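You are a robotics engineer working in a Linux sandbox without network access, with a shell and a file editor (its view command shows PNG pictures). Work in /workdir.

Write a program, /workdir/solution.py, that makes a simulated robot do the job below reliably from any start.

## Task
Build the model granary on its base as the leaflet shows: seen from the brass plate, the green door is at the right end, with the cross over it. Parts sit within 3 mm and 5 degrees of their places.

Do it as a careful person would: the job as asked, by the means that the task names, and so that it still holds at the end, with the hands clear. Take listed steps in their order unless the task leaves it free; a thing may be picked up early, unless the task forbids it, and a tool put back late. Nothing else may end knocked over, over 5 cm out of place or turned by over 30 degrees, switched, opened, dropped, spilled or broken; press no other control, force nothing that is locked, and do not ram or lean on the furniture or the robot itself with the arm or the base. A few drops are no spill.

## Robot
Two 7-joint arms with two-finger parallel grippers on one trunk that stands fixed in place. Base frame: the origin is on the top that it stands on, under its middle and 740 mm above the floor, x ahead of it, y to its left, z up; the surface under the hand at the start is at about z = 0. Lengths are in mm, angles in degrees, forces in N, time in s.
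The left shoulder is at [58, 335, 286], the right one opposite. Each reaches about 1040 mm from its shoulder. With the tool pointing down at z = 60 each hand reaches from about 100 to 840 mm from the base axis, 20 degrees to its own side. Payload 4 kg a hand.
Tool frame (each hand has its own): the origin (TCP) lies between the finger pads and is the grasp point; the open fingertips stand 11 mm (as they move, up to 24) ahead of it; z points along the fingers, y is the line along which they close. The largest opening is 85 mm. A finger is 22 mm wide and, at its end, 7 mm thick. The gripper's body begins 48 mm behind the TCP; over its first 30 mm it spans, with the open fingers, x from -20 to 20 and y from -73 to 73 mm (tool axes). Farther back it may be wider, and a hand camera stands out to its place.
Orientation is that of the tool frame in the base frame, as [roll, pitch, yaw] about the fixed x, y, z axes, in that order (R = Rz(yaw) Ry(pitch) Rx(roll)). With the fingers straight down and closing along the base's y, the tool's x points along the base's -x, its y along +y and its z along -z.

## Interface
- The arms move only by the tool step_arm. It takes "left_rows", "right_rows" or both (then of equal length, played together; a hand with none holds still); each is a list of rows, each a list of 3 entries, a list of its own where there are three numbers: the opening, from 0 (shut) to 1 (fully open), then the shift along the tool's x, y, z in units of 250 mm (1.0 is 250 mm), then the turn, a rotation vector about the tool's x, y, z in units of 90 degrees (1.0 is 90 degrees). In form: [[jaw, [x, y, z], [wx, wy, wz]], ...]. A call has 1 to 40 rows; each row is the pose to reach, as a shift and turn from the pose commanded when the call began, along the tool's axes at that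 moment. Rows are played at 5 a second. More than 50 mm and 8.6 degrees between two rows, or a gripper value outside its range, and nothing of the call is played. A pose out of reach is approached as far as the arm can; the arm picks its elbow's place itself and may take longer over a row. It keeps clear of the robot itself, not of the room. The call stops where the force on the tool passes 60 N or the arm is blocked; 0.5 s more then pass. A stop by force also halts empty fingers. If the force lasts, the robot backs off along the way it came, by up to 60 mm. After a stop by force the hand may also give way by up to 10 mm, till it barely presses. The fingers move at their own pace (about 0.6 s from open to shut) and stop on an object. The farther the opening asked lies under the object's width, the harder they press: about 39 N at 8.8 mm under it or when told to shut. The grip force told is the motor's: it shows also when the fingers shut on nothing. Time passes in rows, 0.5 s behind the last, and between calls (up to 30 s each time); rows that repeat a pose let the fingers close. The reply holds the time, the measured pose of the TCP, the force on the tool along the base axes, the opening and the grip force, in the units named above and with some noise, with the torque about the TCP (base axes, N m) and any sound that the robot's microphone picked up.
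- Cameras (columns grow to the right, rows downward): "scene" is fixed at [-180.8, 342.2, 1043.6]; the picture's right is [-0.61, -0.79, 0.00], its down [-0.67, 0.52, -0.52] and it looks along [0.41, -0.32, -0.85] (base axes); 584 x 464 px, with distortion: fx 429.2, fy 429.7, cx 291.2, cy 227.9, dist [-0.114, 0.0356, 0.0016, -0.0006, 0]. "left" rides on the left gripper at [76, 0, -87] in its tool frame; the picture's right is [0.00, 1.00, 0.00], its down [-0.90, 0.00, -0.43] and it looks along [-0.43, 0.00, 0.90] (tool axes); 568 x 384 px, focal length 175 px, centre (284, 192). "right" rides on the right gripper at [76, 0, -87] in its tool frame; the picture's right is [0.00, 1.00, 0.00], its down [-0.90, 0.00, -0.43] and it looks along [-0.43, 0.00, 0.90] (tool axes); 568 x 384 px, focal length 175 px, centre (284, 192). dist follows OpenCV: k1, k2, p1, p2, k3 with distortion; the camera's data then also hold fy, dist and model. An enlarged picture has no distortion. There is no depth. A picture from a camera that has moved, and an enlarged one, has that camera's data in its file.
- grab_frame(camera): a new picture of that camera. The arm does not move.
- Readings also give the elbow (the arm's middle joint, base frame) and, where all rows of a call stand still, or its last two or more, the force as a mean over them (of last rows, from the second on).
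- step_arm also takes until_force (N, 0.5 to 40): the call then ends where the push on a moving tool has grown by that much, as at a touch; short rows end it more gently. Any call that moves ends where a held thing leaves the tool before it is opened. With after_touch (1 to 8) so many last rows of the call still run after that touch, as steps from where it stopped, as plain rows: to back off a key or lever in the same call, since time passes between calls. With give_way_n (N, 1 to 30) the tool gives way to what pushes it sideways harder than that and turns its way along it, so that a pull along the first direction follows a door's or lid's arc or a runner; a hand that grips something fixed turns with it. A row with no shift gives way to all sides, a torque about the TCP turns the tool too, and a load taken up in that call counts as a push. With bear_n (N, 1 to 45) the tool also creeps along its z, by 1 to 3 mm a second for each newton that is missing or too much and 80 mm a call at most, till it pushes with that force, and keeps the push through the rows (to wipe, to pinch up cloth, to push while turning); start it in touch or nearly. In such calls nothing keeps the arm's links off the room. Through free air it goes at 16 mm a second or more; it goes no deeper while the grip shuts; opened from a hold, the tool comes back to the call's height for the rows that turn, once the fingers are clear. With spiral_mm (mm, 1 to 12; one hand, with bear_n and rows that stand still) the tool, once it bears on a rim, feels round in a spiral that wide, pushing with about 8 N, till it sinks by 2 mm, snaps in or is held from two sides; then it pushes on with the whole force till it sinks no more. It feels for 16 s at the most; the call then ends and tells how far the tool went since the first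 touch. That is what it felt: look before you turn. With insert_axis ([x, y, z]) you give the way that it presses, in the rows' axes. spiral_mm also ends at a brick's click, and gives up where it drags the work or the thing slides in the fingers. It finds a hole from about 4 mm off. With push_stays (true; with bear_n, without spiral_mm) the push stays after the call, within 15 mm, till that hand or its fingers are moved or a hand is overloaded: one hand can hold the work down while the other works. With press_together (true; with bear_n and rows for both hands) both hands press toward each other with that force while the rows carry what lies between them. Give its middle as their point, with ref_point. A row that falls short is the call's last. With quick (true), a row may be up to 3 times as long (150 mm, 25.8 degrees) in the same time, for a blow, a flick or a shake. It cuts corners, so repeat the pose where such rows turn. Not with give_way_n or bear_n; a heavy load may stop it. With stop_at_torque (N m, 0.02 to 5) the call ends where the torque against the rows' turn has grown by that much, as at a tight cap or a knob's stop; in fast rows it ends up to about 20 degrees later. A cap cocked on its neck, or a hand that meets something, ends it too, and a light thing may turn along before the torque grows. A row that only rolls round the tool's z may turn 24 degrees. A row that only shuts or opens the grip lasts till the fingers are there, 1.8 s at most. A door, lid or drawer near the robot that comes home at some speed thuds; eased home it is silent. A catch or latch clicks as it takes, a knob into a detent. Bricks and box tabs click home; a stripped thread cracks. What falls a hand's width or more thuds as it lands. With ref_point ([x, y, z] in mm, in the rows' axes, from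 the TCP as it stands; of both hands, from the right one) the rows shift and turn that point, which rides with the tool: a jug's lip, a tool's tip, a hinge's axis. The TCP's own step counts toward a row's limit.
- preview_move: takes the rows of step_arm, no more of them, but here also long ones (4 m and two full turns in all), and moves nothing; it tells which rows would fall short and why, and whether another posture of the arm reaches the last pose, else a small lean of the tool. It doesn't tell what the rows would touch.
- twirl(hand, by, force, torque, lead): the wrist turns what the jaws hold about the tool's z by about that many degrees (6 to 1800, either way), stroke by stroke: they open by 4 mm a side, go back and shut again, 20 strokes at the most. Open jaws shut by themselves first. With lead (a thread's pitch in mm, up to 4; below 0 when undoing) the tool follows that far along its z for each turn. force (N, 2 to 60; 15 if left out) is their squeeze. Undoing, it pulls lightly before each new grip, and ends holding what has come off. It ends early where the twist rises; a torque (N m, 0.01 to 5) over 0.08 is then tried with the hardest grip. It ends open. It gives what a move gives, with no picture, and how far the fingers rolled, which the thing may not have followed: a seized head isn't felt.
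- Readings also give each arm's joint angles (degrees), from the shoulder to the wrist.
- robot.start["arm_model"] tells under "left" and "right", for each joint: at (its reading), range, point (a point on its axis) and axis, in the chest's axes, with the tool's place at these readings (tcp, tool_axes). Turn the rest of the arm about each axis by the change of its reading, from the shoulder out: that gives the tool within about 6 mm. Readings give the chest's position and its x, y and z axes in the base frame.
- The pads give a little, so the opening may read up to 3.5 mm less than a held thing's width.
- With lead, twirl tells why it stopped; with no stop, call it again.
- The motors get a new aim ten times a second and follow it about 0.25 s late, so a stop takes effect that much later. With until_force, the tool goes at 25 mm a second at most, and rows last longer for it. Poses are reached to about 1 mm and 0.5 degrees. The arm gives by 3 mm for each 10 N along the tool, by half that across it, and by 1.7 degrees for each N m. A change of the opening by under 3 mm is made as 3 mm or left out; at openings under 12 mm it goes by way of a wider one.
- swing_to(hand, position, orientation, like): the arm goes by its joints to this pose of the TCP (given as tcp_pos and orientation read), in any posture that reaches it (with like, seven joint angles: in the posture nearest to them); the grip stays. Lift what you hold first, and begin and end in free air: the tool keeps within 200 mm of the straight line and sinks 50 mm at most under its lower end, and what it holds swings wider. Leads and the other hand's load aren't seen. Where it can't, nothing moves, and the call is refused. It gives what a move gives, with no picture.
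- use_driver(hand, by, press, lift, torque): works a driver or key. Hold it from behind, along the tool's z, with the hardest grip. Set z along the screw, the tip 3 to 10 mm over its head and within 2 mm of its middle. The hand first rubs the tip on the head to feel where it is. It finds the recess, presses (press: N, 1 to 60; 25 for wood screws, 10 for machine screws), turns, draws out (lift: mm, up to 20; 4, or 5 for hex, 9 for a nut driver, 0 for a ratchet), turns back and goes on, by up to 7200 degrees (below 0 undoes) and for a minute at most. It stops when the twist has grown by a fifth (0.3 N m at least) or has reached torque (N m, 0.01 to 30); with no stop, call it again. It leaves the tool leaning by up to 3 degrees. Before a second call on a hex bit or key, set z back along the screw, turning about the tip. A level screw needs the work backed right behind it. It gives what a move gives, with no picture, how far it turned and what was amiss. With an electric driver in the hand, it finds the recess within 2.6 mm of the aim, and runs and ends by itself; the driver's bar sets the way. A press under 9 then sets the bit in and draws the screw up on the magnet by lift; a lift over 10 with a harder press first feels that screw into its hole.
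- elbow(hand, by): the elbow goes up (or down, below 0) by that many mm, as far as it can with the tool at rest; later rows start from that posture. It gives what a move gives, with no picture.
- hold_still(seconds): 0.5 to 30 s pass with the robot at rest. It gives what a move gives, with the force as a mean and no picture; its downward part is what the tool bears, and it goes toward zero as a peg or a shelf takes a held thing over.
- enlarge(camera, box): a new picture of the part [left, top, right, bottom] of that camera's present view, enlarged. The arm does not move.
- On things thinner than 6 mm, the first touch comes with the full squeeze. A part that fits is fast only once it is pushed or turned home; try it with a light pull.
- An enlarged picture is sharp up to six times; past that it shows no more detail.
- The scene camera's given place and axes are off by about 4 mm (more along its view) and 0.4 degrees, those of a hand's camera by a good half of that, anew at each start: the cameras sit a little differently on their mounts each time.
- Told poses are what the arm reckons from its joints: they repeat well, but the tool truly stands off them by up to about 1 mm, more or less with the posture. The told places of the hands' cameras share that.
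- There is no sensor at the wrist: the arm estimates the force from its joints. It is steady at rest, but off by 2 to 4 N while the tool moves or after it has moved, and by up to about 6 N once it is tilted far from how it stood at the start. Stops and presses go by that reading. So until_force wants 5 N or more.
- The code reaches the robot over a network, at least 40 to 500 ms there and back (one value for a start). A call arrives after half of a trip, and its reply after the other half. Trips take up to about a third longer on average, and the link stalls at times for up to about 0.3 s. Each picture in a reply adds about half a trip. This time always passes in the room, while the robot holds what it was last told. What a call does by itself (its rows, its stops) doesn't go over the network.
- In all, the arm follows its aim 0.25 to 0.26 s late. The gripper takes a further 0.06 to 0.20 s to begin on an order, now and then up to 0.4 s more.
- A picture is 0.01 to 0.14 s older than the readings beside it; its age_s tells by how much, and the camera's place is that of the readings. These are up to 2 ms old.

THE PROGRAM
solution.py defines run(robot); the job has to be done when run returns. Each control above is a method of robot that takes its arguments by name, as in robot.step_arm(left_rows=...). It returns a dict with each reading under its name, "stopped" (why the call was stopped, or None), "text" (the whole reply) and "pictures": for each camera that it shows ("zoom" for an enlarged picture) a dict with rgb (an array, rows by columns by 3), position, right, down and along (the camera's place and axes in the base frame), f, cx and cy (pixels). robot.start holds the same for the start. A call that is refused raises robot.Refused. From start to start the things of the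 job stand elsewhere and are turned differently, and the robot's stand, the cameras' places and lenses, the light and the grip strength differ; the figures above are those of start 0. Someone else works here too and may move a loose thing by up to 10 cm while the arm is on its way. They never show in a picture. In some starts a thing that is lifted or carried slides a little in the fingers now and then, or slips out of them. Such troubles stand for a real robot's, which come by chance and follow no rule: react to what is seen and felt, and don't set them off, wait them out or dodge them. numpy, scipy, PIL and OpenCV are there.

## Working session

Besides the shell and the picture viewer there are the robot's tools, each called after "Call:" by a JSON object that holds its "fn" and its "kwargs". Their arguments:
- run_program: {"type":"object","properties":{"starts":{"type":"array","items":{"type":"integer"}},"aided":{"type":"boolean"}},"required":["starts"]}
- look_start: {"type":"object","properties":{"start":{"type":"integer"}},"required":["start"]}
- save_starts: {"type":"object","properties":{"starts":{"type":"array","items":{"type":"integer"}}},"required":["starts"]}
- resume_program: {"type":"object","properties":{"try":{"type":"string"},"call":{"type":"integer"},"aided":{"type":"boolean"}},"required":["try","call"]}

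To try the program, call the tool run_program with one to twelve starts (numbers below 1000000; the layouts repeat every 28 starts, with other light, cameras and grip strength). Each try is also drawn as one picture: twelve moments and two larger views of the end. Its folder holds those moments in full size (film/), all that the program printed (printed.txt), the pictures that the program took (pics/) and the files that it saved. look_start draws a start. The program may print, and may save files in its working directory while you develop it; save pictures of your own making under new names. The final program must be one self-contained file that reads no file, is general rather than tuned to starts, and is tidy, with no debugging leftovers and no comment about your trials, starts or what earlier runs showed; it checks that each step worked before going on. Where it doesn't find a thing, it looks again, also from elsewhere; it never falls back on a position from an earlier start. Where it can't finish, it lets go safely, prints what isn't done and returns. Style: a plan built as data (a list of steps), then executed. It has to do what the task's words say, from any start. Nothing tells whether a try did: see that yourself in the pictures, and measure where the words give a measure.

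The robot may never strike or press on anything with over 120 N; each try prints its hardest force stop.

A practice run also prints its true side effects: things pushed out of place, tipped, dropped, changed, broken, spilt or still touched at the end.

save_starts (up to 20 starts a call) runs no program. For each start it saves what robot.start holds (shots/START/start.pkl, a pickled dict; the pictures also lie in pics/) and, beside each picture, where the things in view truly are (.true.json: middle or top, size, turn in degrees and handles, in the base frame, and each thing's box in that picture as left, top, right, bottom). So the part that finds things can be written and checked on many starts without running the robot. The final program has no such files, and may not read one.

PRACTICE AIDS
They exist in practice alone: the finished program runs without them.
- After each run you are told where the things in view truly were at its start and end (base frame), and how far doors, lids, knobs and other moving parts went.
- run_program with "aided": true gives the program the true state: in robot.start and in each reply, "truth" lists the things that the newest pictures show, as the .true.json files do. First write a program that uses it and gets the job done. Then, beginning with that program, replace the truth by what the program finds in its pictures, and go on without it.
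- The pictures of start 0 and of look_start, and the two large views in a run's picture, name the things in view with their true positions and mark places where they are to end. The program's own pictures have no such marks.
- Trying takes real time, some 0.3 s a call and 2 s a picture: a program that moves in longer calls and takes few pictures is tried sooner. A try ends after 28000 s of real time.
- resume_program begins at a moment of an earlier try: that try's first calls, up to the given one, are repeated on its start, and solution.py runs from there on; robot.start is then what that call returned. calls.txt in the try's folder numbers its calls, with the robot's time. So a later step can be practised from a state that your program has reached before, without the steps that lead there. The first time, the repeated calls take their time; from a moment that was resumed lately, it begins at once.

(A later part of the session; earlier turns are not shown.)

```bash
cd /workdir && cat src/k_build.py
```

```text
# ---------------------------------------------------------------- handling parts

PLAIN_SIGHT = 0.4
TOUCH = 7.0


def surroundings(body, margin):
    """The corners of a box round a body."""
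    corners = body.shape.corners
    return carry(body.pose, box(*zip(corners.min(0) - margin, corners.max(0) + margin)))


def nearest_alike(kind, pose, other):
    """Of the turns of a pose that look alike, the one nearest to another pose."""
    return min(pose @ kind.symmetries, key=lambda alike: apart(alike, other)[1])


def slid(start, end):
    """The pose reached by sliding on a level top from one pose toward another."""
    return nudge(start, offset(start, end) * [1, 1, 0, 0, 0, 1])


class Hands:
    """Measures, takes, passes and sets down parts, each time by sight and then by feel."""

    def __init__(self, cell):
        self.cell = cell

    def measure(self, thing, views, wide, fine, *guesses):
        """Correct a thing's pose from the views, beginning where it was and at any other guesses.
        A built thing keeps its pose if it is hidden, or if searches for it have twice led back to the same doubt."""
        arms = self.cell.arms
        others = self.cell.bodies(thing, *(arm.load for arm in arms)) + [body for arm in arms if arm.waits for body in arm.bodies()]
        fits = [fit(Body(thing.shape, pose), views, others, freedom(wide), freedom(fine)) for pose in (thing.pose, *guesses)]
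        found = max(fits, key=lambda one: one.support + 0.03 * (one is fits[0]))
        doubt = bareness(Body(thing.shape, found.pose), views, [gable.body for gable in self.cell.of_kind(DOOR_GABLE)])
        if found.support - doubt >= PLAIN_SIGHT and found.count >= 12:
            self.cell.relocate(thing, found.pose if thing.place is None else slid(thing.place, found.pose))
            thing.doubts = 0
        elif thing.place is None or found.count >= 12 and thing.doubts < 2:
            thing.doubts += 1
            raise Lost(thing)

    def measure_loose(self, thing, views, ends_free=True):
        """Measure a thing that is to be taken.  Slats and tiles are easily mistaken for ends, so a wall goes by its rack if it can."""
        steps = (-12, -6, 6, 12) if thing.kind in (WALL, ROOF) and ends_free else ()
        guesses = [thing.pose @ shift(x) for x in steps]
        guesses += [arm.swung(angle) for arm in self.cell.arms if arm.load is thing for angle in range(-120, 121, 10)]
        if thing.kind is WALL and thing.carrier:
            self.measure_loose(thing.carrier, views)
            self.measure(thing, views, (1.2, 1.2, 1.5, 0, 0, 0.5), (1, 1, 1.5, 0, 0, 1))
        elif plumb(thing.pose):
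            self.measure(thing, views, (5, 5, 2, 0, 0, 15 if thing.kind.small else 3), (3, 3, 1.5, 0, 0, 5), *guesses)
        else:
            self.measure(thing, views, (5, 5, 3, *[10 if thing.kind.small else 4] * 3), (3, 3, 1.5, 5, 5, 5), *guesses)
            thing.pose = thing.kind.settled(thing.pose)

    def sight_whole(self, arm, touched):
        """Fit the held part in one picture: it may well have slid down, but it seldom swings round the pads unless it is overhung."""
        shape, pose, pads = arm.load.shape, arm.pose @ arm.held, arm.pose @ PADS
        slide = np.r_[unit(UP - arm.pose[2, 1] * arm.pose[:3, 1]), 0.0, 0.0, 0.0]
        swings, odds = (range(-130, 131, 13), 0.1) if arm.overhung() else (range(-26, 27, 13), 0.2)
        likely = [pose, nudge(pose, -8.0 * slide), *(map(arm.swung, swings) if arm.overhung() else ())]
        view = arm.photograph(np.vstack([surroundings(Body(shape, one), 6.0) for one in likely]))
        view.screens = view.screens[:2]

        def slid_down(drop):
            wide = np.column_stack([7 * slide, freedom((2.5, 0.7, 1, 0, 0, 0), pads)])
            fine = np.column_stack([2 * slide, freedom((0.5, 0.5, 0.3, 0.5, 0.15, 0.5), pads)])
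            return fit(Body(shape, nudge(pose, -drop * slide)), [view], [], wide, fine)

        def swung_by(angle, wide=(4, 0.7, 5, 1, 8, 1)):
            start = arm.swung(angle)
            return fit(Body(shape, start), [view], [], *(freedom(slack, pads, (pads - start)[:3, 3]) for slack in (wide, (2, 0.5, 2, 1, 3, 1))))

        def best_swing():
            return max(map(swung_by, swings), key=lambda one: one.support)

        found = slid_down(0)
        for lead, guess, *amounts in (0.06, slid_down, 10), (0.1, slid_down, 20), (0.15, swung_by, 0, (1.5, 1, 1.5, 3.5, 2, 3.5)), (odds, best_swing):
            if found.support + lead < 0.95:
                other = guess(*amounts)
                if other.support > found.support + (lead if found.support >= PLAIN_SIGHT else lead / 2):
                    found = other
        return self.tell_side(found, view) if arm.load.kind is CAPSTONE and not touched else found, view

    def tell_side(self, found, view):
        """A capstone's rim looks the same either way up: see on which side its hole fits better."""
        poses = found.pose, found.pose @ shift(z=RIM) @ turn(x=180.0)
        same, flipped = (fit(Body(CAPSTONE.shape, pose), [view], [], freedom((2, 2, 2, 4, 4, 4)), freedom((2, 2, 2, 3, 3, 3))) for pose in poses)
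        return flipped if flipped.support > max(same.support, PLAIN_SIGHT) + 0.05 else found

    def sight_edge(self, arm, touched):
        """Fit a wall that is held edge-on in close-ups.  It may have slid; it has hardly tipped unless it was touched or hangs off its middle."""
        pose, pads, whole = arm.pose @ arm.held, arm.pose @ PADS, arm.view_from(arm.pose)
        points = np.vstack([edge_points(Body(WALL.shape, pose), whole, [], 2.0)[0], carry(arm.pose, oblong(22, 6, 24))])
        rows = whole.project(points)[:, 1]
        bands = [points[(rows >= top) & (rows < bottom)] for top, bottom in itertools.pairwise(np.linspace(rows.min(), 220.0, 4))]
        views = [arm.photograph(np.vstack([band + 8.0 * UP, band - 12.0 * UP]), margin=6.0) for band in bands if len(band)]
        for view in views:
            view.screens = view.screens[:2]

        def fitted(start, wide, fine=(0.7, 0.5, 10, 0.2, 10, 0.5)):
            return fit(Body(WALL.shape, start), views, [], *(freedom(slack, start, (pads - start)[:3, 3]) for slack in (wide, fine)))

        slid_down = fitted(pose, (0.7, 0.7, 10, 0, 0, 0), (0.7, 0.5, 6, 0.2, 0.1, 0.5))
        tipped = fitted(pose, (0.7, 0.7, 0, 0, 12, 0), (0.7, 0.5, 0.2, 0.2, 6, 0.5))
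        lead = 0.005 if touched or abs((inverse(pose) @ pads)[0, 3]) > 10.0 else 0.06
        found = tipped if tipped.support > slid_down.support + lead else slid_down
        starts = [found.pose] + [arm.swung(angle) for angle in (12, -12, 24, -24, 36, -36) if found.support < 0.7]
        both = max((fitted(start, (0.7, 0.7, 4, 0, 6, 0)) for start in starts), key=lambda one: one.support)
        return both if both.support > found.support + 0.04 else found, views[0]

    def measure_load(self, arm, touched=False):
        """Correct how the held part sits in the fingers; returns a picture of it."""
        part = arm.load
        found, view = (self.sight_edge if part.kind is WALL and arm.width < 10.0 else self.sight_whole)(arm, touched)
        as_expected = apart(found.pose, arm.pose @ arm.held)[0] < 1.5
        if found.support + 0.1 * as_expected < PLAIN_SIGHT:
            part.unwanted = True
            raise Trouble(f"the {part.kind.name} does not sit in the fingers as it should")
        arm.held, part.pose = inverse(arm.pose) @ found.pose, found.pose
        return view

    def tell_tenon(self, arm, view):
        """The pinnacle looks the same from four sides but for its tenon: see which way that stands out against the table."""
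        part = arm.load
        masks = [view.silhouette([Body(part.shape, part.pose @ turn(z=yaw))]) for yaw in (0.0, 90.0)]
        votes = [(50.0 - paints(view)[..., 0])[ndimage.binary_erosion(one & ~other)].sum() for one, other in (masks, masks[::-1])]
        if votes[1] > votes[0]:
            arm.held = arm.held @ turn(z=90.0)
            part.pose = arm.pose @ arm.held

    def vantages(self, arm, hover, things, region):
        """Free poses beside the hover; first those from which the camera sees most of the things' edges within a region, lengthwise and across."""
        obstacles, low, high = self.cell.obstacles(arm), region.min(0), region.max(0)

        def merit(pose):
            view, seen = arm.view_from(pose), 0.0
            for thing in things:
                points, stretch = edge_points(thing.body, view, self.cell.bodies(thing, arm.load), 5.0)
                inside = ((points > low) & (points < high)).all(1)
                sizes = inside * np.linalg.norm(stretch, axis=1) / np.linalg.norm(points - view.eye, axis=1)
                across = unit(np.cross(stretch, points - view.eye))[:, :2]
                seen += abs(np.linalg.det(sizes * across.T @ across)) ** 0.25
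            return seen / np.sqrt(1.0 + arm.postures([pose])[0][0])

        ways = itertools.product((50.0, 120.0, 190.0) if (high - low).max() > 200.0 else (50.0,), range(0, 360, 45), (15.0, 50.0))
        poses = sorted((shift(*carry(turn(z=heading), [far, 0.0, lift])) @ hover for far, heading, lift in ways), key=merit, reverse=True)
        return (pose for pose in poses if self.cell.room(arm, pose, arm.hand(pose, arm.width), obstacles, 14.0) >= 14.0)

    def side_view(self, arm, hover, things, region, *onward):
        """A picture of a region from beside the hover, in a list that is empty if the arm gets to no such place."""
        poses = itertools.islice(self.vantages(arm, hover, things, region), 3)
        return [arm.photograph(region)] if any(self.cell.follow_route(arm, pose, list(onward)) for pose in poses) else []

    def approach(self, arm, tool, way, things, region):
        """Go to the start of a way to a pose by a second point of view; returns the pictures of a region from both."""
        hover = shift(*way) @ tool
        self.cell.give_way(arm)
        views = self.side_view(arm, hover, things, region, hover, tool)
        self.cell.travel(arm, hover, tool)
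        return views + [arm.photograph(region)]

    def two_views(self, arm, things, region):
        """Pictures of a region from where the hand is, and from beside there."""
        return [arm.photograph(region), *self.side_view(arm, arm.aim, things, region)]

    def descend(self, arm, tool, step, vias=()):
        """Go to a pose by feel, straight or by way of others; returns how far short of it a touch ended the move."""
        path = [pose for leg in itertools.pairwise([arm.aim, *vias, tool]) for pose in between(*leg, step)]
        return apart(arm.pose, tool)[0] if arm.follow(path, until_force=TOUCH) else 0.0

    def reach_for(self, thing, hold):
        """Bring the open hand up to a thing, and measure that."""
        arm = hold.arm
        depth = engagement(thing.body, hold.tool, hold.grasp.width, hold.exit)
        arm.set_jaw(hold.grasp.width + GAP)
        views = self.approach(arm, hold.tool, (max(depth, 0.0) + HOVER) * hold.exit, [thing], surroundings(thing.body, 18.0))
        self.measure_loose(thing, views, hold.site.rise < 30.0)
        thing.pose = nearest_alike(thing.kind, thing.pose, hold.site.pose)

    def shut_on(self, thing, hold):
        """Bring the open fingers round a thing by feel, shut them, and see by the opening that they have it."""
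        arm, width, tool = hold.arm, hold.grasp.width, thing.pose @ inverse(hold.site.pose) @ hold.tool
        depth = engagement(thing.body, tool, width, hold.exit)
        hover = shift(*(depth + HOVER) * hold.exit) @ tool
        arm.home_in(shift(*(depth + 6.0) * hold.exit) @ tool, 15.0)
        if self.descend(arm, tool, 5.0) > 2.0:
            arm.move(hover, 15.0)
            arm.shunned.append(tool)
            raise Lost(thing, "is not clear for the fingers")
        missed = offset(np.eye(4), inverse(tool) @ arm.pose)[:3] * [1, 0, 1]
        arm.set_jaw(width - 10.0)
        if abs(arm.width - width) > 4.0:
            arm.set_jaw(max(width, arm.width) + GAP)
            arm.move(hover, 15.0)
            raise Lost(thing)
        arm.load, arm.grasp = thing, hold.grasp
        arm.held = inverse(tool @ shift(*missed)) @ thing.pose

    def release(self, arm, thing, exit_=UP):
        """Let go, and draw the fingers clear."""
        arm.load = None
        arm.set_jaw(arm.grasp.width + GAP)
        arm.move(shift(*(engagement(thing.body, arm.aim, arm.width, exit_) + HOVER) * exit_) @ arm.aim, 12.0)

    def pick(self, part, hold):
        arm = hold.arm
        self.reach_for(part, hold)
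        self.shut_on(part, hold)
        part.carrier = None
        arm.move(shift(z=max(hold.site.rise, 8.0)) @ arm.aim, 4.0)
        arm.move(shift(*(HOVER if hold.exit is UP else 2 * HOVER) * hold.exit) @ arm.aim, 12.0)
        view = self.measure_load(arm)
        if part.kind is PINNACLE:
            self.tell_tenon(arm, view)

    def hand_over(self, part, giver, taker):
        """Hold the part out, and let go once the other hand has it."""
        self.cell.travel(giver.arm, giver.tool)
        part.pose, giver.arm.waits = giver.site.pose, True
        try:
            self.reach_for(part, taker)
            giver.arm.held = inverse(giver.arm.pose) @ part.pose
            self.target(part, giver.site)
            self.shut_on(part, taker)
            self.release(giver.arm, part, giver.exit)
        finally:
            giver.arm.waits = False
            part.unwanted |= part.doubts >= 2
        self.measure_load(taker.arm)

    def target(self, part, site):
        """The pose at a site for a part that is held over it; one that has turned in the fingers needs its move planned anew."""
        target = nearest_alike(part.kind, site.pose, part.pose)
        if apart(target, part.pose)[1] > 12.0:
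            raise Trouble(f"the {part.kind.name} has turned in the fingers")
        return target

    def set_down(self, part, hold):
        """Lower the held part on to the table."""
        arm = hold.arm
        self.cell.travel(arm, shift(*HOVER * (hold.exit + 0.3 * UP)) @ hold.tool, hold.tool)
        with contextlib.suppress(Trouble):
            self.measure_load(arm)
        target = self.target(part, hold.site)
        if not self.descend(arm, shift(z=6.0) @ target @ inverse(arm.held), 4.0):
            self.descend(arm, shift(z=-1.0) @ target @ inverse(arm.held), 1.2)
        self.release(arm, part, hold.exit)
        part.pose, part.unwanted = target, False

    def goes_in(self, arm, target, height, step, vias=()):
        """Lower the held part by feel to a height over its place; tells whether it got there, or nearly."""
        part = arm.load
        if self.descend(arm, shift(z=height) @ target @ inverse(arm.held), step, vias) > 3.0 or height > 0.0:
            with contextlib.suppress(Trouble):
                self.measure_load(arm, touched=True)
        error = offset(shift(z=height) @ target, part.pose)
        return error[2] < 6.0 and np.linalg.norm(error[3:5]) < 3.5

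    def insert(self, arm, site, vias):
        """Lower the held part into its place and let go; a small one that meets a rim feels round for its hole."""
        part = arm.load
        self.measure_load(arm)
        target = self.target(part, site)
        first, *vias = (shift(*site.pose[:3, :3] @ via) @ target @ inverse(arm.held) for via in vias or [(site.rise + 3.0) * UP])
        arm.home_in(first)
        entered = self.goes_in(arm, target, max(site.rise - 14.0, -0.3), 1.2, vias)
        if not entered and part.kind.small:
            arm.follow([arm.aim] * 2, bear_n=8.0, spiral_mm=2.5, insert_axis=(-UP @ arm.aim[:3, :3]).tolist())
            entered = self.goes_in(arm, slid(target, part.pose), -0.3, 1.2)
        elif entered and site.rise > 14.0:
            entered = self.goes_in(arm, target, -0.3, 2.5)
        if not entered:
            arm.move(shift(z=site.rise + HOVER + target[2, 3] - part.pose[2, 3]) @ arm.aim, 8.0)
            part.refusals += 1
            part.unwanted |= part.refusals % (4 if part.kind is PINNACLE else 2) == 0
            if part.kind is PINNACLE and part.refusals % 2 == 0:
                arm.held = arm.held @ turn(z=90.0)
            raise Trouble(f"the {part.kind.name} does not go in")
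        part.unwanted = False
        self.release(arm, part)

    def sits_true(self, arm, part, place):
        """Whether a part is seen to sit level and right down in its place."""
        self.measure(part, self.two_views(arm, [part], surroundings(part.body, 15.0)), (3, 3, 3, 3, 3, 3), (2, 2, 1, 1, 1, 2), place)
        part.pose = nearest_alike(part.kind, part.pose, place)
        error = offset(place, part.pose)
        return max(np.linalg.norm(error[:2]), abs(error[2]), np.linalg.norm(error[3:5])) < 4.0

    def slide(self, rack, leg):
        """Slide a rack a little way over the table."""
        arm = leg.pick.arm
        self.reach_for(rack, leg.pick)
        self.shut_on(rack, leg.pick)
        arm.load, rack.shifted = None, True
        move = offset(arm.aim, shift(z=0.5) @ slid(rack.pose, leg.put.site.pose) @ inverse(arm.held))
        arm.follow([nudge(arm.aim, move * share) for share in np.linspace(0.0, 1.0, 20)], until_force=20.0)
        self.cell.relocate(rack, slid(rack.pose, arm.pose @ arm.held))
        self.release(arm, rack, leg.put.exit)
        self.measure(rack, self.two_views(arm, [rack], surroundings(rack.body, 20.0)), (12, 12, 0, 0, 0, 8), (3, 3, 0, 0, 0, 3))

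    def push(self, part, leg):
        """Push a lying part along with the shut fingers, and look where it has got to."""
        arm = leg.pick.arm
        arm.set_jaw(0.0)
        self.cell.travel(arm, shift(z=2 * HOVER) @ leg.pick.tool, leg.pick.tool, leg.put.tool)
        if not self.descend(arm, leg.pick.tool, 4.0):
            self.descend(arm, leg.put.tool, 5.0)
            part.pose = shift(*(arm.pose - leg.pick.tool)[:2, 3]) @ part.pose
        arm.move(shift(*2 * HOVER * UP - 5.0 * unit((leg.put.tool - leg.pick.tool)[:3, 3])) @ arm.aim, 12.0)
        self.cell.search(part)

    def put_aside(self, part, added=()):
        """Set the held part on the open table, clear also of some added bodies."""
        leg = Planner(self.cell, part, added=added).aside()
        if leg is None:
            raise Trouble(f"there is no place for the {part.kind.name}")
        self.set_down(part, leg.put)

    def withdraw(self):
        """Put down whatever a hand still holds, and take both hands clear."""
        for arm in sorted(self.cell.arms, key=lambda arm: arm.load is None):
            with contextlib.suppress(Trouble):
                if arm.load:
                    self.put_aside(arm.load)
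            with contextlib.suppress(Trouble):
                if arm.load:
                    self.descend(arm, shift(z=-lowest(arm.load.body)) @ arm.aim, 4.0)
                    self.release(arm, arm.load)
            with contextlib.suppress(Trouble):
                self.cell.park(arm)
```

```bash
cd /workdir && cat src/i_plan.py
```

```text
# ---------------------------------------------------------------- choosing arm and grasp

# A pose for a thing, and how far it must rise to be free there.
Site = namedtuple("Site", "pose rise")

# One arm's grasp of a thing at a site: the tool's pose, and the direction in which the hand comes and goes.
Hold = namedtuple("Hold", "cost arm grasp site tool exit", defaults=[None] * 3)

# A carry in one grasp.  It ends at a site, or in the air with the other hand's hold.
Leg = namedtuple("Leg", "cost pick put taker", defaults=[None])

IN_HAND = None
HOVER, BERTH = 22.0, 36.0
HARDEST = 60.0
SLIDE_SHIFT, SLIDE_TURN = 38.0, 24.0


def engagement(body, tool, width, exit_):
    """How far the fingers must go in a direction to be clear of a body."""
    return (carry(body.pose, body.shape.corners) @ exit_).max() - (carry(tool, gripper(width)[0].corners) @ exit_).min()


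def closing_hand(tool, width):
    """The room that a hand takes up while it closes on something."""
    return [Body(shape, tool) for shape in (*gripper(width + GAP), gripper(width)[0])]


def hands_clear(tools, widths):
    """Whether two hands keep clear of each other."""
    hands = [closing_hand(tool, width) + [Body(CAMERA_CASE, tool)] for tool, width in zip(tools, widths)]
    return all(clearance(carry(pose, shape.skin(12.0 if shape.radius > 100 else 4.0)), other, 9.0) >= 9.0
               for one, other in (hands, hands[::-1]) for shape, pose in one)


@functools.cache
def air_poses():
    """Poses of all sorts in the room between the arms."""
    dice = np.random.default_rng(0)
    poses = np.tile(np.eye(4), (1500, 1, 1))
    poses[:, :3, :3] = Rotation.from_quat(dice.normal(size=(1500, 4))).as_matrix()
    poses[:, :3, 3] = dice.uniform((280, -130, 150), (620, 130, 340), (1500, 3))
    return poses


class Planner:
    """Finds the easiest way to bring one thing to a site, among the other things but those gone and with some bodies added."""

    def __init__(self, cell, thing, gone=(), added=()):
        self.cell, self.thing, self.kind = cell, thing, thing.kind
        self.obstacles = {arm: cell.obstacles(arm, thing, *cell.riders(thing), *gone, added=added) for arm in cell.arms}
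        self.bodies = cell.bodies(thing, *cell.riders(thing), *gone) + list(added)
        self.known = {}

    def start(self):
        """The site where the thing is now."""
        if any(arm.load is self.thing for arm in self.cell.arms):
            return IN_HAND
        skin = carry(self.thing.pose, self.kind.shape.skin(3.0))
        sideways = 5.0 * turn(z=bearing(self.thing.pose[:, 0]))[:3, :2].T

        def free(rise):
            return all(any(clearance(skin + rise * UP + sign * way, self.bodies, 0.0) > -1.5 for sign in (1, -1)) for way in (0.0, *sideways))

        rise = next(filter(free, range(0, 80, 2)), 80)
        return Site(self.thing.pose, rise + 2.0 * (rise > 0))

    def footprints(self):
        cloud = np.vstack([obstacles.cloud for obstacles in self.obstacles.values()])
        return cKDTree(cloud[cloud[:, 2] < 130.0, :2])

    def elbow_room(self, points):
        """How far the points are, seen from above, from anything that stands on the table and from the arms' bounds."""
        return np.minimum(self.footprints.query(points[:, :2])[0], (self.cell.bounds - points[:, :2] @ self.cell.outward.T).min(1))

    def strains(self, arm, grasps, site, lowest_tip=0.9):
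        """Tool poses for each grasp and each alike turn of the thing at a site, and how awkward they are."""
        tools = site.pose @ self.kind.symmetries @ np.array([grasp.tool for grasp in grasps])[:, None]
        tips = np.array([(own[:, 2, :3] @ gripper(grasp.width)[0].corners.T).min(1) for own, grasp in zip(tools, grasps)])
        clear = (tips + tools[..., 2, 3] > lowest_tip) & (tools[..., 2, 2] < 0.3)
        flat = tools[clear]
        strains = np.full(clear.shape, np.inf)
        strains[clear] = arm.strain(flat, shift(z=site.rise + HOVER) @ flat) + (np.arccos(np.clip(-flat[:, 2, 2], -1, 1)) / 0.74) ** 2
        return tools, strains

    def tightness(self, arm, tool, width, way):
        """How closely the hand passes other things along a way to a pose: 0 is clear, infinite is blocked."""
        key = (arm, tool.round(2).tobytes(), width, way.round(1).tobytes())
            least = 7.0
            for share in (0.0, 0.2, 0.6, 1.0):
                pose = shift(*share * way) @ tool
                if least >= 1.5:
                    least = self.cell.room(arm, pose, closing_hand(pose, width), self.obstacles[arm], least)
            self.known[key] = ((7.0 - least) / 2.5) ** 2 if least >= 1.5 else np.inf

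    def hold(self, arm, grasp, site, tools, strains, limit=HARDEST):
        """The best hold that one grasp leaves at a site; the hand comes from above, or else along its fingers."""
        best = None
        for k in np.argsort(strains):
            exits = [(UP, 0.0), (-tools[k, :3, 2], 3.0)] if site.rise == 0.0 and -0.98 < tools[k, 2, 2] < -0.3 else [(UP, 0.0)]
            for exit_, extra in exits:
                if strains[k] + extra < limit:
                    length = max(site.rise, engagement(Body(self.kind.shape, site.pose), tools[k], grasp.width, exit_)) + HOVER
                    cost = strains[k] + extra + self.tightness(arm, tools[k], grasp.width, length * exit_)
                    if cost < limit:
                        best, limit = Hold(cost, arm, grasp, site, tools[k], exit_), cost
        return best

    def holds(self, site):
        """Holds of the thing at a site, or in free air if that has no pose: the easiest first, and no two much alike."""
        if site is IN_HAND:
            return [Hold(0.0, arm, arm.grasp._replace(tool=inverse(arm.held))) for arm in self.cell.arms if arm.load]
        grasps, found = self.kind.grasps, []
        costs = np.array([grasp.cost for grasp in grasps])
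        traits = np.array([grasp.tool[:3] * [2.0, 0.0, 2.0, 0.07] for grasp in grasps])
        for arm in self.cell.arms:
            tools, strains = (None, np.zeros((len(grasps), 1))) if site.pose is None else self.strains(arm, grasps, site)
            bounds = costs + strains.min(1)
            while bounds.min() < HARDEST:
                k = bounds.argmin()
                hold = Hold(0.0, arm, grasps[k]) if tools is None else self.hold(arm, grasps[k], site, tools[k], strains[k])
                bounds[k] = np.inf
                if hold:
                    found.append(hold._replace(cost=hold.cost + costs[k]))
                    bounds[np.linalg.norm(traits - traits[k], axis=(1, 2)) < 0.9] = np.inf
        return sorted(found, key=lambda hold: hold.cost)

    def leg(self, start, end, limit=HARDEST):
        """The easiest carry from one site to another in a single grasp, if there is one under the limit."""
        if start is IN_HAND:
            pick, = self.holds(IN_HAND)
            (tools,), (strains,) = self.strains(pick.arm, [pick.grasp], end, lowest_tip=-3.0)
            put = self.hold(pick.arm, pick.grasp, end, tools, strains, limit)
            return put and Leg(put.cost, pick, put)
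        grasps, options, best = self.kind.grasps, [], None
        for arm in self.cell.arms:
            (picks, pick_strains), (puts, put_strains) = (self.strains(arm, grasps, site) for site in (start, end))
            for k, grasp in enumerate(grasps):
                bound = grasp.cost + pick_strains[k].min() + put_strains[k].min()
                options.append((bound, arm, grasp, (picks[k], pick_strains[k]), (puts[k], put_strains[k])))
        for bound, arm, grasp, picking, putting in sorted(options, key=lambda option: option[0]):
            if bound >= limit:
                break
            pick = self.hold(arm, grasp, start, *picking, limit - grasp.cost - putting[1].min())
            put = pick and self.hold(arm, grasp, end, *putting, limit - grasp.cost - pick.cost)
            if put:
                limit = grasp.cost + pick.cost + put.cost
                best = Leg(limit, pick, put)
        return best

    def effort(self, site):
        """How hard it is to take hold of the thing at a site."""
        leg = self.leg(site, site)
        return leg.cost / 2 if leg else np.inf

    def free_sites(self, near, rest):
        """Places on open table where the thing can rest in a given way, the nearest to a point first."""
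        outline = carry(rest, self.kind.shape.skin(12.0))
        middle = (outline.min(0) + outline.max(0)) / 2 * [1, 1, 0]
        points = self.cell.spots(25.0)
        points = points[self.elbow_room(points) > np.ptp(outline[:, :2], axis=0).min() / 2 + BERTH]
        points = points[np.argsort(np.linalg.norm(points - near, axis=1))]
        yaws = np.arange(0.0, 360.0 / self.kind.turns, 30.0) if abs(rest[2, 2]) > 0.99 else np.arange(0.0, 360.0, 45.0)
        taken = {yaw: [] for yaw in yaws}
        for point, yaw in itertools.product(points, yaws):
            if all(np.linalg.norm(point - other) > 70.0 for other in taken[yaw]):
                move = shift(*point) @ turn(z=yaw) @ shift(*-middle)
                if self.cell.on_table(carry(move, outline), BERTH).all() and self.elbow_room(carry(move, outline)).min() > BERTH:
                    taken[yaw].append(point)
                    yield Site(move @ rest, 0.0)

    def aside(self):
        """An easy carry to the open table, where the thing stands upright if it can."""
        if not self.holds(self.start):
            return None
        for limit, rest in itertools.product((2.5, 10.0, HARDEST), self.kind.rests):
            for site in itertools.islice(self.free_sites(self.thing.pose[:3, 3], rest), 80):
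                leg = self.leg(self.start, site, limit)
                if leg:
                    return leg
        return None

    def by_table(self, end, limit):
        """The first leg of the easiest way under the limit that sets the thing down and goes on in a new grasp."""
        near, best = (self.thing.pose[:3, 3] + end.pose[:3, 3]) / 2, None
        for rest in self.kind.rests[:1] if self.thing.pose[2, 2] > 0.9 else self.kind.rests[::-1]:
            limit -= self.kind.regrasp if best and rest[2, 2] > 0.9 else 0.0
            for count, site in enumerate(self.free_sites(near, rest)):
                if count >= (200 if limit == HARDEST and self.kind.small else 60):
                    break
                onward = limit > 0.0 and self.leg(end, site, limit)
                first = onward and self.leg(self.start, site, limit - onward.cost)
                if first:
                    best, limit = first, first.cost + onward.cost - 0.5
        return best

    def by_standing(self, end):
        """The first leg of a way on which the thing is laid down anew, and then stood up."""
        sites = itertools.islice(self.free_sites(self.thing.pose[:3, 3], self.kind.rests[0]), 0, 100, 25)
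        return next(filter(None, (self.by_table(site, HARDEST) for site in sites if self.leg(end, site))), None)

    def meeting(self, giver, taker):
        """The leg that brings the thing in one hold to where the other hand can take it in another, if there is one."""
        holds, poses = (giver, taker), air_poses() @ shift(*-self.kind.shape.centre)
        for symmetry in self.kind.symmetries if giver.arm is not taker.arm else ():
            tools = giver.grasp.tool, symmetry @ taker.grasp.tool
            if not hands_clear(tools, [hold.grasp.width for hold in holds]):
                continue
            costs = np.maximum(90.0 - self.elbow_room(air_poses()[:, :3, 3]), 0.0) / 40.0 + air_poses()[:, 2, 3] / 200.0
            lever = np.cross(tools[0][:3, 1], self.kind.shape.centre - (tools[0] @ PADS)[:3, 3])
            costs += np.minimum(abs(poses[:, 2, :3] @ lever) / 15.0, 3.0)
            for hold, tool in zip(holds, tools):
                inward = -hold.arm.side * (poses @ tool @ shift(z=-WRIST))[:, 1, 3]
                costs += hold.arm.strain(poses @ tool, poses @ tool @ shift(z=-80.0)) + (np.maximum(inward + 120.0, 0.0) / 70.0) ** 2
            for k in np.argsort(costs)[:min(30, (costs < 15.0).sum())]:
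                put, take = (hold._replace(site=Site(poses[k], 0.0), tool=poses[k] @ tool, exit=-(poses[k] @ tool)[:3, 2])
                             for hold, tool in zip(holds, tools))
                if all(self.in_the_open(hold, Body(self.kind.shape, poses[k])) for hold in (put, take)):
                    return Leg(costs[k], giver, put, take)
        return None

    def in_the_open(self, hold, body):
        return all(self.cell.room(hold.arm, pose, closing_hand(pose, hold.grasp.width) + [body], self.obstacles[hold.arm], 35.0) >= 35.0
                   for pose in (hold.tool, shift(*80.0 * hold.exit - 30.0 * UP) @ hold.tool))

    def by_hand(self, end):
        """The first leg of a way on which the thing passes from hand to hand, once or else twice."""
        firsts, lasts = self.holds(self.start)[:16], self.holds(end)[:24]
        for first, last in sorted(itertools.product(firsts, lasts), key=lambda pair: pair[0].cost + pair[1].cost):
            leg = self.meeting(first, last)
            if leg:
                return leg
        for middle in self.holds(Site(None, 0.0)) if lasts else ():
            leg = next(filter(None, (self.meeting(first, middle) for first in firsts)), None)
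            if leg and any(self.meeting(middle, last) for last in lasts):
                return leg
        return None

    def way(self, end):
        """The first leg of the easiest way to a site: straight there, or by a change of grasp."""
        straight = self.leg(self.start, end)
        if not (straight or self.holds(self.start)):
            return None
        limit = straight.cost - self.kind.regrasp if straight else HARDEST
        return self.by_table(end, limit) or straight or self.by_hand(end) or self.by_standing(end)

    def open_ways(self):
        """Free shifts of the thing toward open table where it can be taken: the best of each heading, the most useful first."""
        skin, ways = carry(self.thing.pose, self.kind.shape.skin(5.0)) + 2.0 * UP, []
        gap = clearance(skin, self.bodies, 0.0)

        def free(way):
            return clearance(skin + way, self.bodies, 0.0) > gap - 1.5 and self.cell.on_table(skin + way).all()

        def gain(way):
            before, after = (self.elbow_room(points).clip(0, 100) for points in (skin, skin + way))
            pose = self.kind.fallen(self.thing.pose) if after.min() > 8.0 else self.thing.pose
            in_reach = np.isfinite(self.effort(Site(shift(*way) @ pose, 0.0)))
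            return 100.0 * in_reach + (after - before).mean() + after.min() - before.min() - 0.25 * np.linalg.norm(way)

        neighbour = min(self.bodies, key=lambda body: clearance(skin, [body], 200.0))
        for heading in bearing(neighbour.pose[:, 0]) + np.arange(0, 360, 15):
            reached = list(itertools.takewhile(free, (carry(turn(z=heading), [far, 0.0, 0.0]) for far in range(10, 260, 10))))
            ways.append(max(((gain(way), way) for way in reached[::-4]), key=lambda pair: pair[0], default=(0.0, None)))
        return [way for merit, way in sorted(ways, key=lambda pair: -pair[0]) if merit > 2.0]

    def push(self):
        """A way to set the shut fingers behind a lying thing, as low as they go, and push it toward open table."""
        skin, middle = (carry(self.thing.pose, points) for points in (self.kind.shape.skin(3.0), self.kind.shape.centre))
        shade, fingers = np.vstack([skin - drop * UP for drop in (0.0, 10.0, 20.0)]), gripper(0.0)[0]
        ways = self.open_ways() if np.ptp(skin[:, 2]) < min(65.0, np.ptp(skin[:, :2], axis=0).max()) else ()
        for way, height, tilt in itertools.product(ways, max(skin[:, 2].min(), 0.0) + np.array([2.0, 5.0, 9.0, 14.0]), (0, 15, 30, 40)):
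            legs = []
            for yaw, side, aside in itertools.product(range(0, 360, 90), {tilt, -tilt}, (0.0, 5.0, -5.0, 9.0, -9.0)):
                tool = shift(*middle[:2]) @ turn(z=bearing(way)) @ shift(y=aside) @ turn(z=yaw) @ DOWN @ turn(y=side) @ shift(z=-fingertip(0.0))
                tool = shift(z=height - lowest(Body(fingers, tool))) @ tool
                line = [shift(*-back * unit(way)) @ tool for back in np.arange(0.0, self.kind.shape.radius + 50.0, 3.0)]
                line = list(itertools.takewhile(lambda pose: clearance(shade, [Body(fingers, pose)], 7.0) < 7.0, line))
                for arm in self.cell.arms if line and clearance(skin, [Body(fingers, pose) for pose in line], 0.0) < -2.5 else ():
                    cost = abs(aside) / 5.0 + arm.strain(line[-1][None], line[:1])[0]
                    if cost < 12.0:
                        cost += sum(self.tightness(arm, line[-1], 0.0, one) for one in (2 * HOVER * UP, way))
                        legs.append(Leg(cost, *(Hold(cost, arm, None, None, pose) for pose in (line[-1], shift(*way) @ line[-1]))))
            if any(leg.cost < 12.0 for leg in legs):
                return min(legs, key=lambda leg: leg.cost)
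        return None

    def slide(self, pose):
        """The easiest way to slide the thing over the table to a pose, if nothing is in its way."""
        start, end, skin, best = Site(self.thing.pose, 0.0), Site(pose, 0.0), self.kind.loaded_skin(5.0), None
        gaps = [clearance(carry(one, skin), self.bodies, 8.0) for one in [start.pose] + between(start.pose, pose, 10.0)]
        if min(gaps) < gaps[0] - 1.0 or not self.cell.on_table(carry(pose, skin)).all():
            return None
        for arm in self.cell.arms:
            (picks, pick_strains), (puts, put_strains) = (self.strains(arm, self.kind.grasps, site) for site in (start, end))
            for k, side in np.argwhere(np.isfinite(pick_strains + put_strains)):
                grasp = self.kind.grasps[k]
                limit = (best.cost if best else HARDEST) - grasp.cost
                pick = self.hold(arm, grasp, start, picks[k, [side]], pick_strains[k, [side]], limit)
                put = pick and self.hold(arm, grasp, end, puts[k, [side]], put_strains[k, [side]], limit - pick.cost)
                if put:
                    best = Leg(grasp.cost + pick.cost + put.cost, pick, put)
        return best

    def shunt(self, ahead):
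        """A short slide of a rack, well within what leaves it in its place, that makes its parts easiest to take with some bodies added."""
        rack, riders = self.thing, self.cell.riders(self.thing)
        planner = Planner(self.cell, riders[0], [rack, *riders], ahead)
        costs = np.array([grasp.cost for grasp in planner.kind.grasps])

        def sites(pose):
            return [Site(pose @ inverse(rack.pose) @ rider.pose, 12.0) for rider in riders]

        def promise(pose):
            return sum(min((costs + planner.strains(arm, planner.kind.grasps, site)[1].min(1)).min() for arm in self.cell.arms) for site in sites(pose))

        moves = itertools.product((0.5, 1.0), range(0, 360, 30), (-1.0, -0.5, 0.0, 0.5, 1.0))
        poses = [nudge(rack.pose, np.array([*carry(turn(z=heading), [far * SLIDE_SHIFT, 0, 0]), 0, 0, spin * SLIDE_TURN])) for far, heading, spin in moves]
        best, least = None, sum(map(planner.effort, sites(rack.pose))) - 8.0
        for hope, pose in sorted(((promise(pose), pose) for pose in poses if least > 0.0), key=lambda pair: pair[0]):
            leg = hope < least and self.slide(pose)
            effort = sum(map(planner.effort, sites(pose))) + leg.cost / 10 if leg else np.inf
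            if effort < least:
                best, least = leg, effort - 0.3
        return best
```

```bash
cd /workdir && cat src/h_cell.py
```

```text
# ---------------------------------------------------------------- the table with both arms over it

LARGE = (LEAFLET, BASE, ROOF, FLOOR, WALL_RACK, TRAY, GABLE_RACK)
STANDS = (BASE, WALL_RACK, TRAY, GABLE_RACK)
SMALL = (PILLAR,) * 6 + (CAPSTONE,) * 6 + (CROSS, PINNACLE)
SURVEY_HEIGHT = 335.0

Obstacles = namedtuple("Obstacles", "bodies cloud tall")


def explore(start, end, free):
    """Chains of polar poses from one to another, found by growing trees of free moves from both until they meet."""
    dice, scale = np.random.default_rng(0), np.array([1.0, 7.0, 1.0, 5.0, 5.0, 1.5])
    low = np.minimum(np.minimum(start, end) - [30, 25, 0, 15, 15, 30], [220, 180, 400, 0, 0, 0])
    high = np.maximum(np.maximum(start, end) + [30, 25, 60, 15, 15, 30], [450, -180, 380, 0, 0, 0])

    def grow(tree, goal):
        chain = tree[np.linalg.norm(([one[-1] for one in tree] - goal) * scale, axis=1).argmin()]
        for via in np.linspace(chain[-1], goal, 2 + int(np.linalg.norm((goal - chain[-1]) * scale) / 45.0))[1:]:
            if not free(chain[-1], via):
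                break
            chain = chain + [via]
            tree.append(chain)
        return chain

    trees = [[start]], [[end]]
    for k in range(400):
        one = grow(trees[k % 2], dice.uniform(low, high))
        other = grow(trees[1 - k % 2], one[-1])
        if np.allclose(one[-1], other[-1]):
            chain, vias = (one + other[::-1])[::(-1) ** k], [start]
            while len(chain) > 1:
                chain = chain[next((far for far in range(len(chain) - 1, 1, -1) if free(chain[0], chain[far])), 1):]
                vias.append(chain[0])
            yield vias
            trees = [[start]], [[end]]


class Cell:
    """Knows where things are, and moves the arms between them."""

    def __init__(self, robot):
        self.arms = [Arm(robot, name) for name in ("left", "right")]
        self.things, self.tried = [], []
        self.corners = table_outline([View(picture) for picture in robot.start["pictures"].values()])
        self.top = Body(Shape([np.array([[x, y, z] for x, y in self.corners for z in (-1.0, 0.0)])]), np.eye(4))
        middles = (self.corners + np.roll(self.corners, 1, 0)) / 2
        self.outward = unit(middles - self.corners.mean(0))
        self.rims = (middles * self.outward).sum(1)
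        half_widths = np.linalg.norm(middles - self.corners.mean(0), axis=1)
        self.long_sides = half_widths < half_widths.mean()
        self.set_bounds(self.long_sides & (self.rims > 200.0))

    def set_bounds(self, walls):
        """Keep the arms inside those of the table's edges where a wall may stand, and near its ends."""
        self.bounds = self.rims + np.where(walls, -25.0, np.where(self.long_sides, 400.0, 55.0))
        self.rests = {}
        for arm in self.arms:
            poses = [arm.cartesian([290.0, arm.side * azimuth, 350.0, 0.0, 0.0, 0.0]) for azimuth in range(70, -31, -10)]
            self.rests[arm] = next((pose for pose in poses if self.within_bounds(carry(pose, gripper(OPENING)[1].corners), 15.0)), poses[-1])

    def within_bounds(self, points, margin=0.0):
        return (points[..., :2] @ self.outward.T + margin < self.bounds).all()

    def on_table(self, points, margin=0.0):
        return (points[..., :2] @ self.outward.T + margin < self.rims).all(-1)

    def other(self, arm):
        return self.arms[1 - self.arms.index(arm)]

    def bodies(self, *without):
        return [Body(MAST, np.eye(4))] + [thing.body for thing in self.things if thing not in without and not thing.lost]

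    def obstacles(self, arm, *without, now=False, added=()):
        """What an arm must keep off, the other one being at rest or where it is now."""
        other = self.other(arm)
        rest = self.rests[other]
        idle = [other.links(rest, other.postures([rest])[1][0]), Body(gripper(OPENING)[1], rest), Body(CAMERA_CASE, rest)]
        bodies = [*self.bodies(arm.load, *without), *added, *(other.bodies() if now or other.waits else idle), Body(arm.column, np.eye(4))]
        cloud = np.vstack([carry(pose, shape.skin(5.0 if shape.radius < 160 else 14.0)) for shape, pose in bodies])
        return Obstacles(bodies, cloud[cloud[:, 2] > 1.0], [body for body in bodies[:-1] if body.shape.radius > 160])

    def room(self, arm, pose, hand, obstacles, enough):
        """How near the hand comes to the obstacles, up to enough; below zero if the arm cannot be there."""
        (strain,), (elbow,), _ = arm.postures([pose])
        forearm = np.linspace(elbow, carry(pose, -WRIST * UP), 5)
        hand = hand + [Body(CAMERA_CASE, pose)]
        corners = np.vstack([carry(body.pose, body.shape.corners) for body in hand])
        if not (np.isfinite(strain) and self.within_bounds(corners) and self.within_bounds(forearm, 40.0)):
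            return -1.0
        if clearance(forearm, obstacles.tall, 70.0) < 70.0 or min(lowest(hand[1]), lowest(hand[-1])) < 6.0:
            return -1.0
        low, high = corners.min(0) - enough, corners.max(0) + enough
        cloud = obstacles.cloud[obstacles.cloud[:, 2] > low[2]]
        least = clearance(cloud[((cloud > low) & (cloud < high)).all(1)], hand, enough)
        return clearance(corners, obstacles.bodies, least) if 0.0 < least < min(enough, 8.0) else least

    def detours(self, arm, start, end):
        """Polar poses to pass on the way: up, in towards the shoulder, round it, out and down; the plainest first."""
        far, top = max(start[0], end[0]), max(start[2], end[2])
        ways = itertools.product((0.0, 35.0, 70.0, 120.0, 180.0, 260.0), [far] + [radius for radius in (520.0, 400.0, 290.0) if radius < far])
        for lift, radius in sorted(ways, key=lambda way: way[0] + 1.2 * (far - way[1])):
            high = [arm.raised(polar, top + lift) for polar in (start, end)]
            yield [start, high[0], *(np.array([min(polar[0], radius), *polar[1:]]) for polar in high), high[1], end]

    def routes(self, arm, goal):
        """Free ways to a pose, as lists of poses; plain ones that keep well clear of everything come first."""
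        start, end = arm.polar_now(), arm.wound(goal, *arm.postures([goal])[2])
        obstacles = self.obstacles(arm, now=True)

        @functools.cache
        def room(*polar):
            pose = arm.cartesian(polar)
            hand = arm.hand(pose, arm.width)
            return min(*map(lowest, hand), self.room(arm, pose, hand, obstacles, 22.0))

        def free(a, b):
            poses = arm.arc(a, b, 1.0 if margin > 20.0 else 2.0)
            for polar in (arm.polar(pose).round(3) for pose in poses[len(poses) // 2::-1] + poses[len(poses) // 2:]):
                needs = [room(*one) - 3.0 + 0.06 * max(apart(arm.cartesian(one), arm.cartesian(polar))[0] - 60.0, 0.0) for one in (start, end)]
                if room(*polar) < min(margin, *needs):
                    return False
            return True

        for margin, plain in ((22.0, True), (12.0, True), (16.0, False), (9.0, False)):
            for vias in self.detours(arm, start, end) if plain else explore(start, end, free):
                if all(itertools.starmap(free, itertools.pairwise(vias))):
                    legs = itertools.starmap(arm.arc, itertools.pairwise(vias))
                    yield [pose for leg in legs for pose in leg + leg[-1:]][:-1]

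    def pass_along(self, arm, path):
        """Follow a path stretch by stretch, in short ones where it is awkward, keeping the elbow from straying; tells whether it got to the end."""
        obstacles = self.obstacles(arm, now=True)
        while path:
            easy = sum(1 for _ in itertools.takewhile(arm.at_ease, path[:12]))
            stretch, path = path[:max(easy, 2)], path[max(easy, 2):]
            if arm.follow(stretch):
                return False
            if abs(arm.joints[2]) > 35.0 and self.room(arm, arm.aim, arm.hand(arm.aim, arm.width), obstacles, 30.0) >= 30.0:
                arm.untwist()
        return True

    def follow_route(self, arm, goal, onward):
        """Take the first route that the robot can follow, also on to the onward poses; tells whether it got there."""
        for path in itertools.islice(self.routes(arm, goal), 8):
            if not path or arm.can_follow(path[::-max(2, len(path) // 18)][::-1] + onward):
                if self.pass_along(arm, path):
                    return True
                arm.move(shift(z=30.0) @ arm.aim)
                break
        return False

    def give_way(self, arm):
        """Take the other arm out of this one's way, unless it is holding something out to it."""
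        if not self.other(arm).waits:
            self.park(self.other(arm))

    def travel(self, arm, goal, *onward):
        self.give_way(arm)
        if not self.follow_route(arm, goal, list(onward)):
            if next(self.routes(arm, goal), None) is not None:
                self.park(arm)
            if not self.follow_route(arm, goal, list(onward)):
                arm.shunned.append(goal)
                raise Trouble(f"the {arm.name} arm finds no way to {goal[:3, 3].round()}")

    def at_rest(self, arm):
        return max(apart(arm.aim, self.rests[arm])) < 5.0

    def park(self, arm):
        if not (self.at_rest(arm) or any(self.follow_route(arm, self.rests[arm], []) for _ in range(2))):
            raise Trouble(f"the {arm.name} arm finds no way back")

    def stations(self, points, count):
        """Arms and poses, clear above everything, from which the points are all seen from several sides; untried ones if they will do."""
        choices = []
        for arm in self.arms:
            obstacles = self.obstacles(arm)
            rings = ((270.0, 12.0), (300.0, -5.0), (430.0, 0.0), (580.0, 0.0), (760.0, -25.0))
            for (radius, lean), azimuth, spin in itertools.product(rings, range(-75, 106, 20), (0.0, -80.0, 80.0)):
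                pose = arm.cartesian([radius, arm.side * azimuth, SURVEY_HEIGHT, 0.0, lean, spin])
                if pose[1, 3] * arm.side > -60.0 and pose[0, 3] > 0.0:
                    view = arm.view_from(pose)
                    pixels, steepness = view.project(points), -unit(points - view.eye)[:, 2]
                    seen = view.shows(pixels, 25) & (pixels[:, 1] < 205)
                    if seen.any() and self.room(arm, pose, view.screens, obstacles, 30.0) >= 30.0:
                        seen &= ~hidden(view.eye, points, obstacles.tall + [Body(arm.column, np.eye(4))])
                        choices.append((arm, pose, seen * np.clip((steepness - 0.5) / 0.25, 0, 1), view.eye))
        sights, eyes = np.array([choice[2] for choice in choices]), np.reshape([choice[3] for choice in choices], (-1, 3))
        chosen, covered = [], np.zeros(len(points))
        fresh = np.clip(cdist(eyes, [np.zeros(3), *self.tried]).min(1) / 100.0, 0.2, 1)
        for _ in range(min(count, len(choices))):
            best = np.argmax(fresh * (sights @ 0.5 ** covered))
            chosen.append(choices[best][:2])
            self.tried.append(eyes[best])
            covered += sights[best]
            fresh *= np.clip(np.linalg.norm(eyes - eyes[best], axis=1) / 160.0, 0, 1)
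        return chosen

    def look_round(self, points, count):
        """Wide pictures of the points from several stations, as lists by arm."""
        views = {arm: [] for arm in self.arms}
        stations = self.stations(points, count)
        while stations:
            def effort(k):
                arm, pose = stations[k]
                change = (arm.polar(pose) - arm.polar_now()) * [1.0, 8.0, 1.0, 5.0, 5.0, 5.0]
                return np.linalg.norm(change) + 5000.0 * self.at_rest(arm)

            arm, pose = stations.pop(min(range(len(stations)), key=effort))
            try:
                self.travel(arm, pose)
            except Trouble:
                continue
            for half, shown in zip(([0, 20, 284, 212], [284, 20, 568, 212]), (np.less, np.greater)):
                if shown(arm.view_from(pose).project(points)[:, 0], 284).any():
                    views[arm].append(self.screened(arm, arm.enlarge(half)))
        return views

    def spots(self, spacing):
        """Points all over that part of the table which the arms reach."""
        points = Grid(self.corners.min(0), self.corners.max(0), spacing).points.reshape(-1, 2)
        points = np.column_stack([points, np.zeros(len(points))])
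        nearest = np.min([np.linalg.norm(points[:, :2] - arm.shoulder[:2], axis=1) for arm in self.arms], axis=0)
        return points[self.on_table(points, 20.0) & (nearest < 1040.0) & (nearest > 60.0) & (points[:, 0] > -40.0)]

    def screened(self, arm, view):
        """One arm's view, knowing where both arms may be in its way."""
        view.screens += arm.bodies()[:1] + self.other(arm).bodies()
        return view

    def first_survey(self):
        """Look over the whole table with both hands; returns each arm's views."""
        for arm in self.arms:
            start = arm.polar_now()
            high = arm.raised(start, max(start[2], SURVEY_HEIGHT))
            arm.follow(arm.arc(start, high) + arm.arc(high, high * [1, 1, 1, 0, 0, 0]))
            arm.untwist()
        return self.look_round(self.spots(40.0), 15)

    def forget_all(self):
        """Begin with the whole kit, none of it found yet."""
        self.things = [Thing(kind, np.eye(4)) for kind in LARGE + SMALL]
        for carrier in list(self.things):
            for kind, place in carrier.kind.cargo:
                self.things.append(Thing(kind, place))
                self.things[-1].carrier = carrier
            self.mark(carrier, lost=True)

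    def riders(self, thing):
        return [rider for rider in self.things if rider.carrier is thing]

    def mark(self, thing, lost):
        for one in [thing] + self.riders(thing):
            one.lost = lost

    def identify(self, views, kinds, least):
        """Note where the views show lost things of the given kinds."""
        wanted = [thing for thing in self.things if thing.lost and thing.carrier is None and thing.kind in kinds]
        known = self.bodies() + [Body(arm.column, np.eye(4)) for arm in self.arms]
        for found in recognise([thing.kind for thing in wanted], views, known, self.top, least) if wanted else ():
            thing = next(thing for thing in wanted if thing.lost and thing.kind is found.kind)
            reversed_ = (thing.kind is BASE or thing.kind.cargo) and apart(found.pose, thing.pose)[1] > 90.0
            self.relocate(thing, found.pose @ turn(z=180.0) if reversed_ else thing.kind.settled(found.pose))
            self.mark(thing, lost=False)

    def of_kind(self, kind):
        return [thing for thing in self.things if thing.kind is kind and not thing.lost]

    def identify_all(self, views, small=True):
        for kind in LARGE:
            self.identify(views, [kind], 0.12)
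        for least in (0.5, 0.42, 0.34, 0.26, 0.15) * small:
            self.identify(views, (*SMALL, DOOR_GABLE, PLAIN_GABLE, WALL), least)

    def take_stock(self, by_arm):
        """Calibrate the hand cameras on the large things, then find everything."""
        views = sum(by_arm.values(), [])
        for arm, own in by_arm.items():
            arm.tint = table_tint(own)
            for view in own:
                view.tint = arm.tint
        for small in (False, True):
            self.forget_all()
            self.identify_all(views, small)
            for arm, own in by_arm.items():
                arm.mount = calibrate(own, [thing.body for thing in self.things if thing.kind is not LEAFLET and not thing.lost])
                for view in own:
                    view.remount(arm.mount)

    def with_panel(self, panel, choices, views):
        """Which of the choices, each a thing and a pose for it, has the panel; looks again if the views do not tell."""
        for _ in range(3):
            votes = []
            for thing, pose in choices:
                contrast, pixels = panel_contrast(panel, pose, views, self.bodies(thing))
                votes.append(np.clip(contrast - 0.18, -0.2, 0.2) * min(pixels, 200.0))
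            if np.ptp(votes) > 8.0:
                return choices[np.argmax(votes)]
            ahead = np.vstack([carry(pose, panel.outer + 40.0 * panel.normal) for _, pose in choices])
            views = views + sum(self.look_round(ahead, 5).values(), [])
        raise Trouble(f"the {panel.name} is not to be seen")

    def orient(self, views):
        """Tell the base's front by its plate, the door gable by its door, and the wall's side by the leaflet."""
        for leaflet in self.of_kind(LEAFLET):
            nearness = np.where(self.long_sides, self.rims - self.outward @ leaflet.pose[:2, 3], np.inf)
            self.set_bounds(nearness == nearness.min())
        if not (self.of_kind(BASE) and self.of_kind(GABLE_RACK)):
            raise Trouble("the base or the gables are not to be found")
        base, pose = self.with_panel(BRASS_PLATE, [(base, base.pose @ turn(z=yaw)) for base in self.of_kind(BASE) for yaw in (0, 180)], views)
        base.pose, base.place = pose, np.eye(4)
        self.tell_gables(self.of_kind(PLAIN_GABLE), views)

    def tell_gables(self, gables, views):
        with_door, _ = self.with_panel(GREEN_DOOR, [(gable, gable.pose) for gable in gables], views)
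        for gable in gables:
            gable.kind = DOOR_GABLE if gable is with_door else PLAIN_GABLE

    def relocate(self, thing, pose):
        """Note a thing's new pose; whatever it carries goes with it."""
        for rider in self.riders(thing):
            rider.pose = pose @ inverse(thing.pose) @ rider.pose
        thing.pose = pose

    def review(self, views, things):
        """Count as lost those of the things that the views should show plainly and do not."""
        loads = [arm.load for arm in self.arms]
        for thing in things:
            if not (thing.lost or thing in loads):
                found = fit(thing.body, views, self.bodies(thing, *loads), None, freedom((2, 2, 1, 0, 0, 1)))
                if found.count > 25 and found.support < 0.25:
                    self.mark(thing, lost=True)

    def hunt_for(self, part, views, radius):
        """Note where the views show a lost part, however it lies."""
        things = [thing for thing in self.things if not thing.lost and thing.kind is not LEAFLET]
        pose = hunt(part, views, things, self.bodies(*things), self.top, radius + part.shape.radius) if views and radius < np.inf else None
        if pose is not None:
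            part.pose, part.lost = part.kind.settled(pose), False

    def search(self, thing):
        """Look for a lost thing, first round where it was and then farther off.  Stands and built parts count as there unless seen elsewhere."""
        self.mark(thing, lost=True)
        stands = [one for one in self.things if one.kind in STANDS]
        parts = [one for one in self.things if one.kind not in STANDS + (LEAFLET,)]
        spots, last = self.spots(30.0), carry(thing.pose, thing.shape.centre)
        for radius, count in ((110.0, 4), (110.0, 5), (250.0, 7), (np.inf, 15))[0 if thing.pose[:2, 3].any() else -1:]:
            near = spots[np.linalg.norm(spots[:, :2] - last[:2], axis=1) < radius + thing.shape.radius]
            views = sum(self.look_round(np.vstack([near, *[last] * 10]), count).values(), [])
            if thing in parts and thing.carrier is None:
                self.hunt_for(thing, views, radius)
            self.review(views, stands)
            for stand in stands:
                self.identify(views, [stand.kind], 0.12)
                stand.lost &= stand is thing or not stand.pose[:2, 3].any()
            self.review(views, parts)
            for part in sorted((part for part in parts if part.lost), key=lambda part: part is not thing):
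                if apart(part.pose, thing.pose)[0] < radius + 250.0:
                    self.hunt_for(part, views, radius)
                if part.place is not None:
                    part.lost = False
                elif not (part.carrier and part.carrier.lost):
                    part.carrier = None
            if count > 4:
                self.identify_all(views)
            if not thing.lost:
                fallen = [gable for gable in self.of_kind(DOOR_GABLE) + self.of_kind(PLAIN_GABLE) if not plumb(gable.pose)]
                with contextlib.suppress(Trouble):
                    if len(fallen) == 2:
                        self.tell_gables(fallen, views)
                return self.tried.clear()
        raise Gone(f"the {thing.kind.name} is nowhere to be seen")
```

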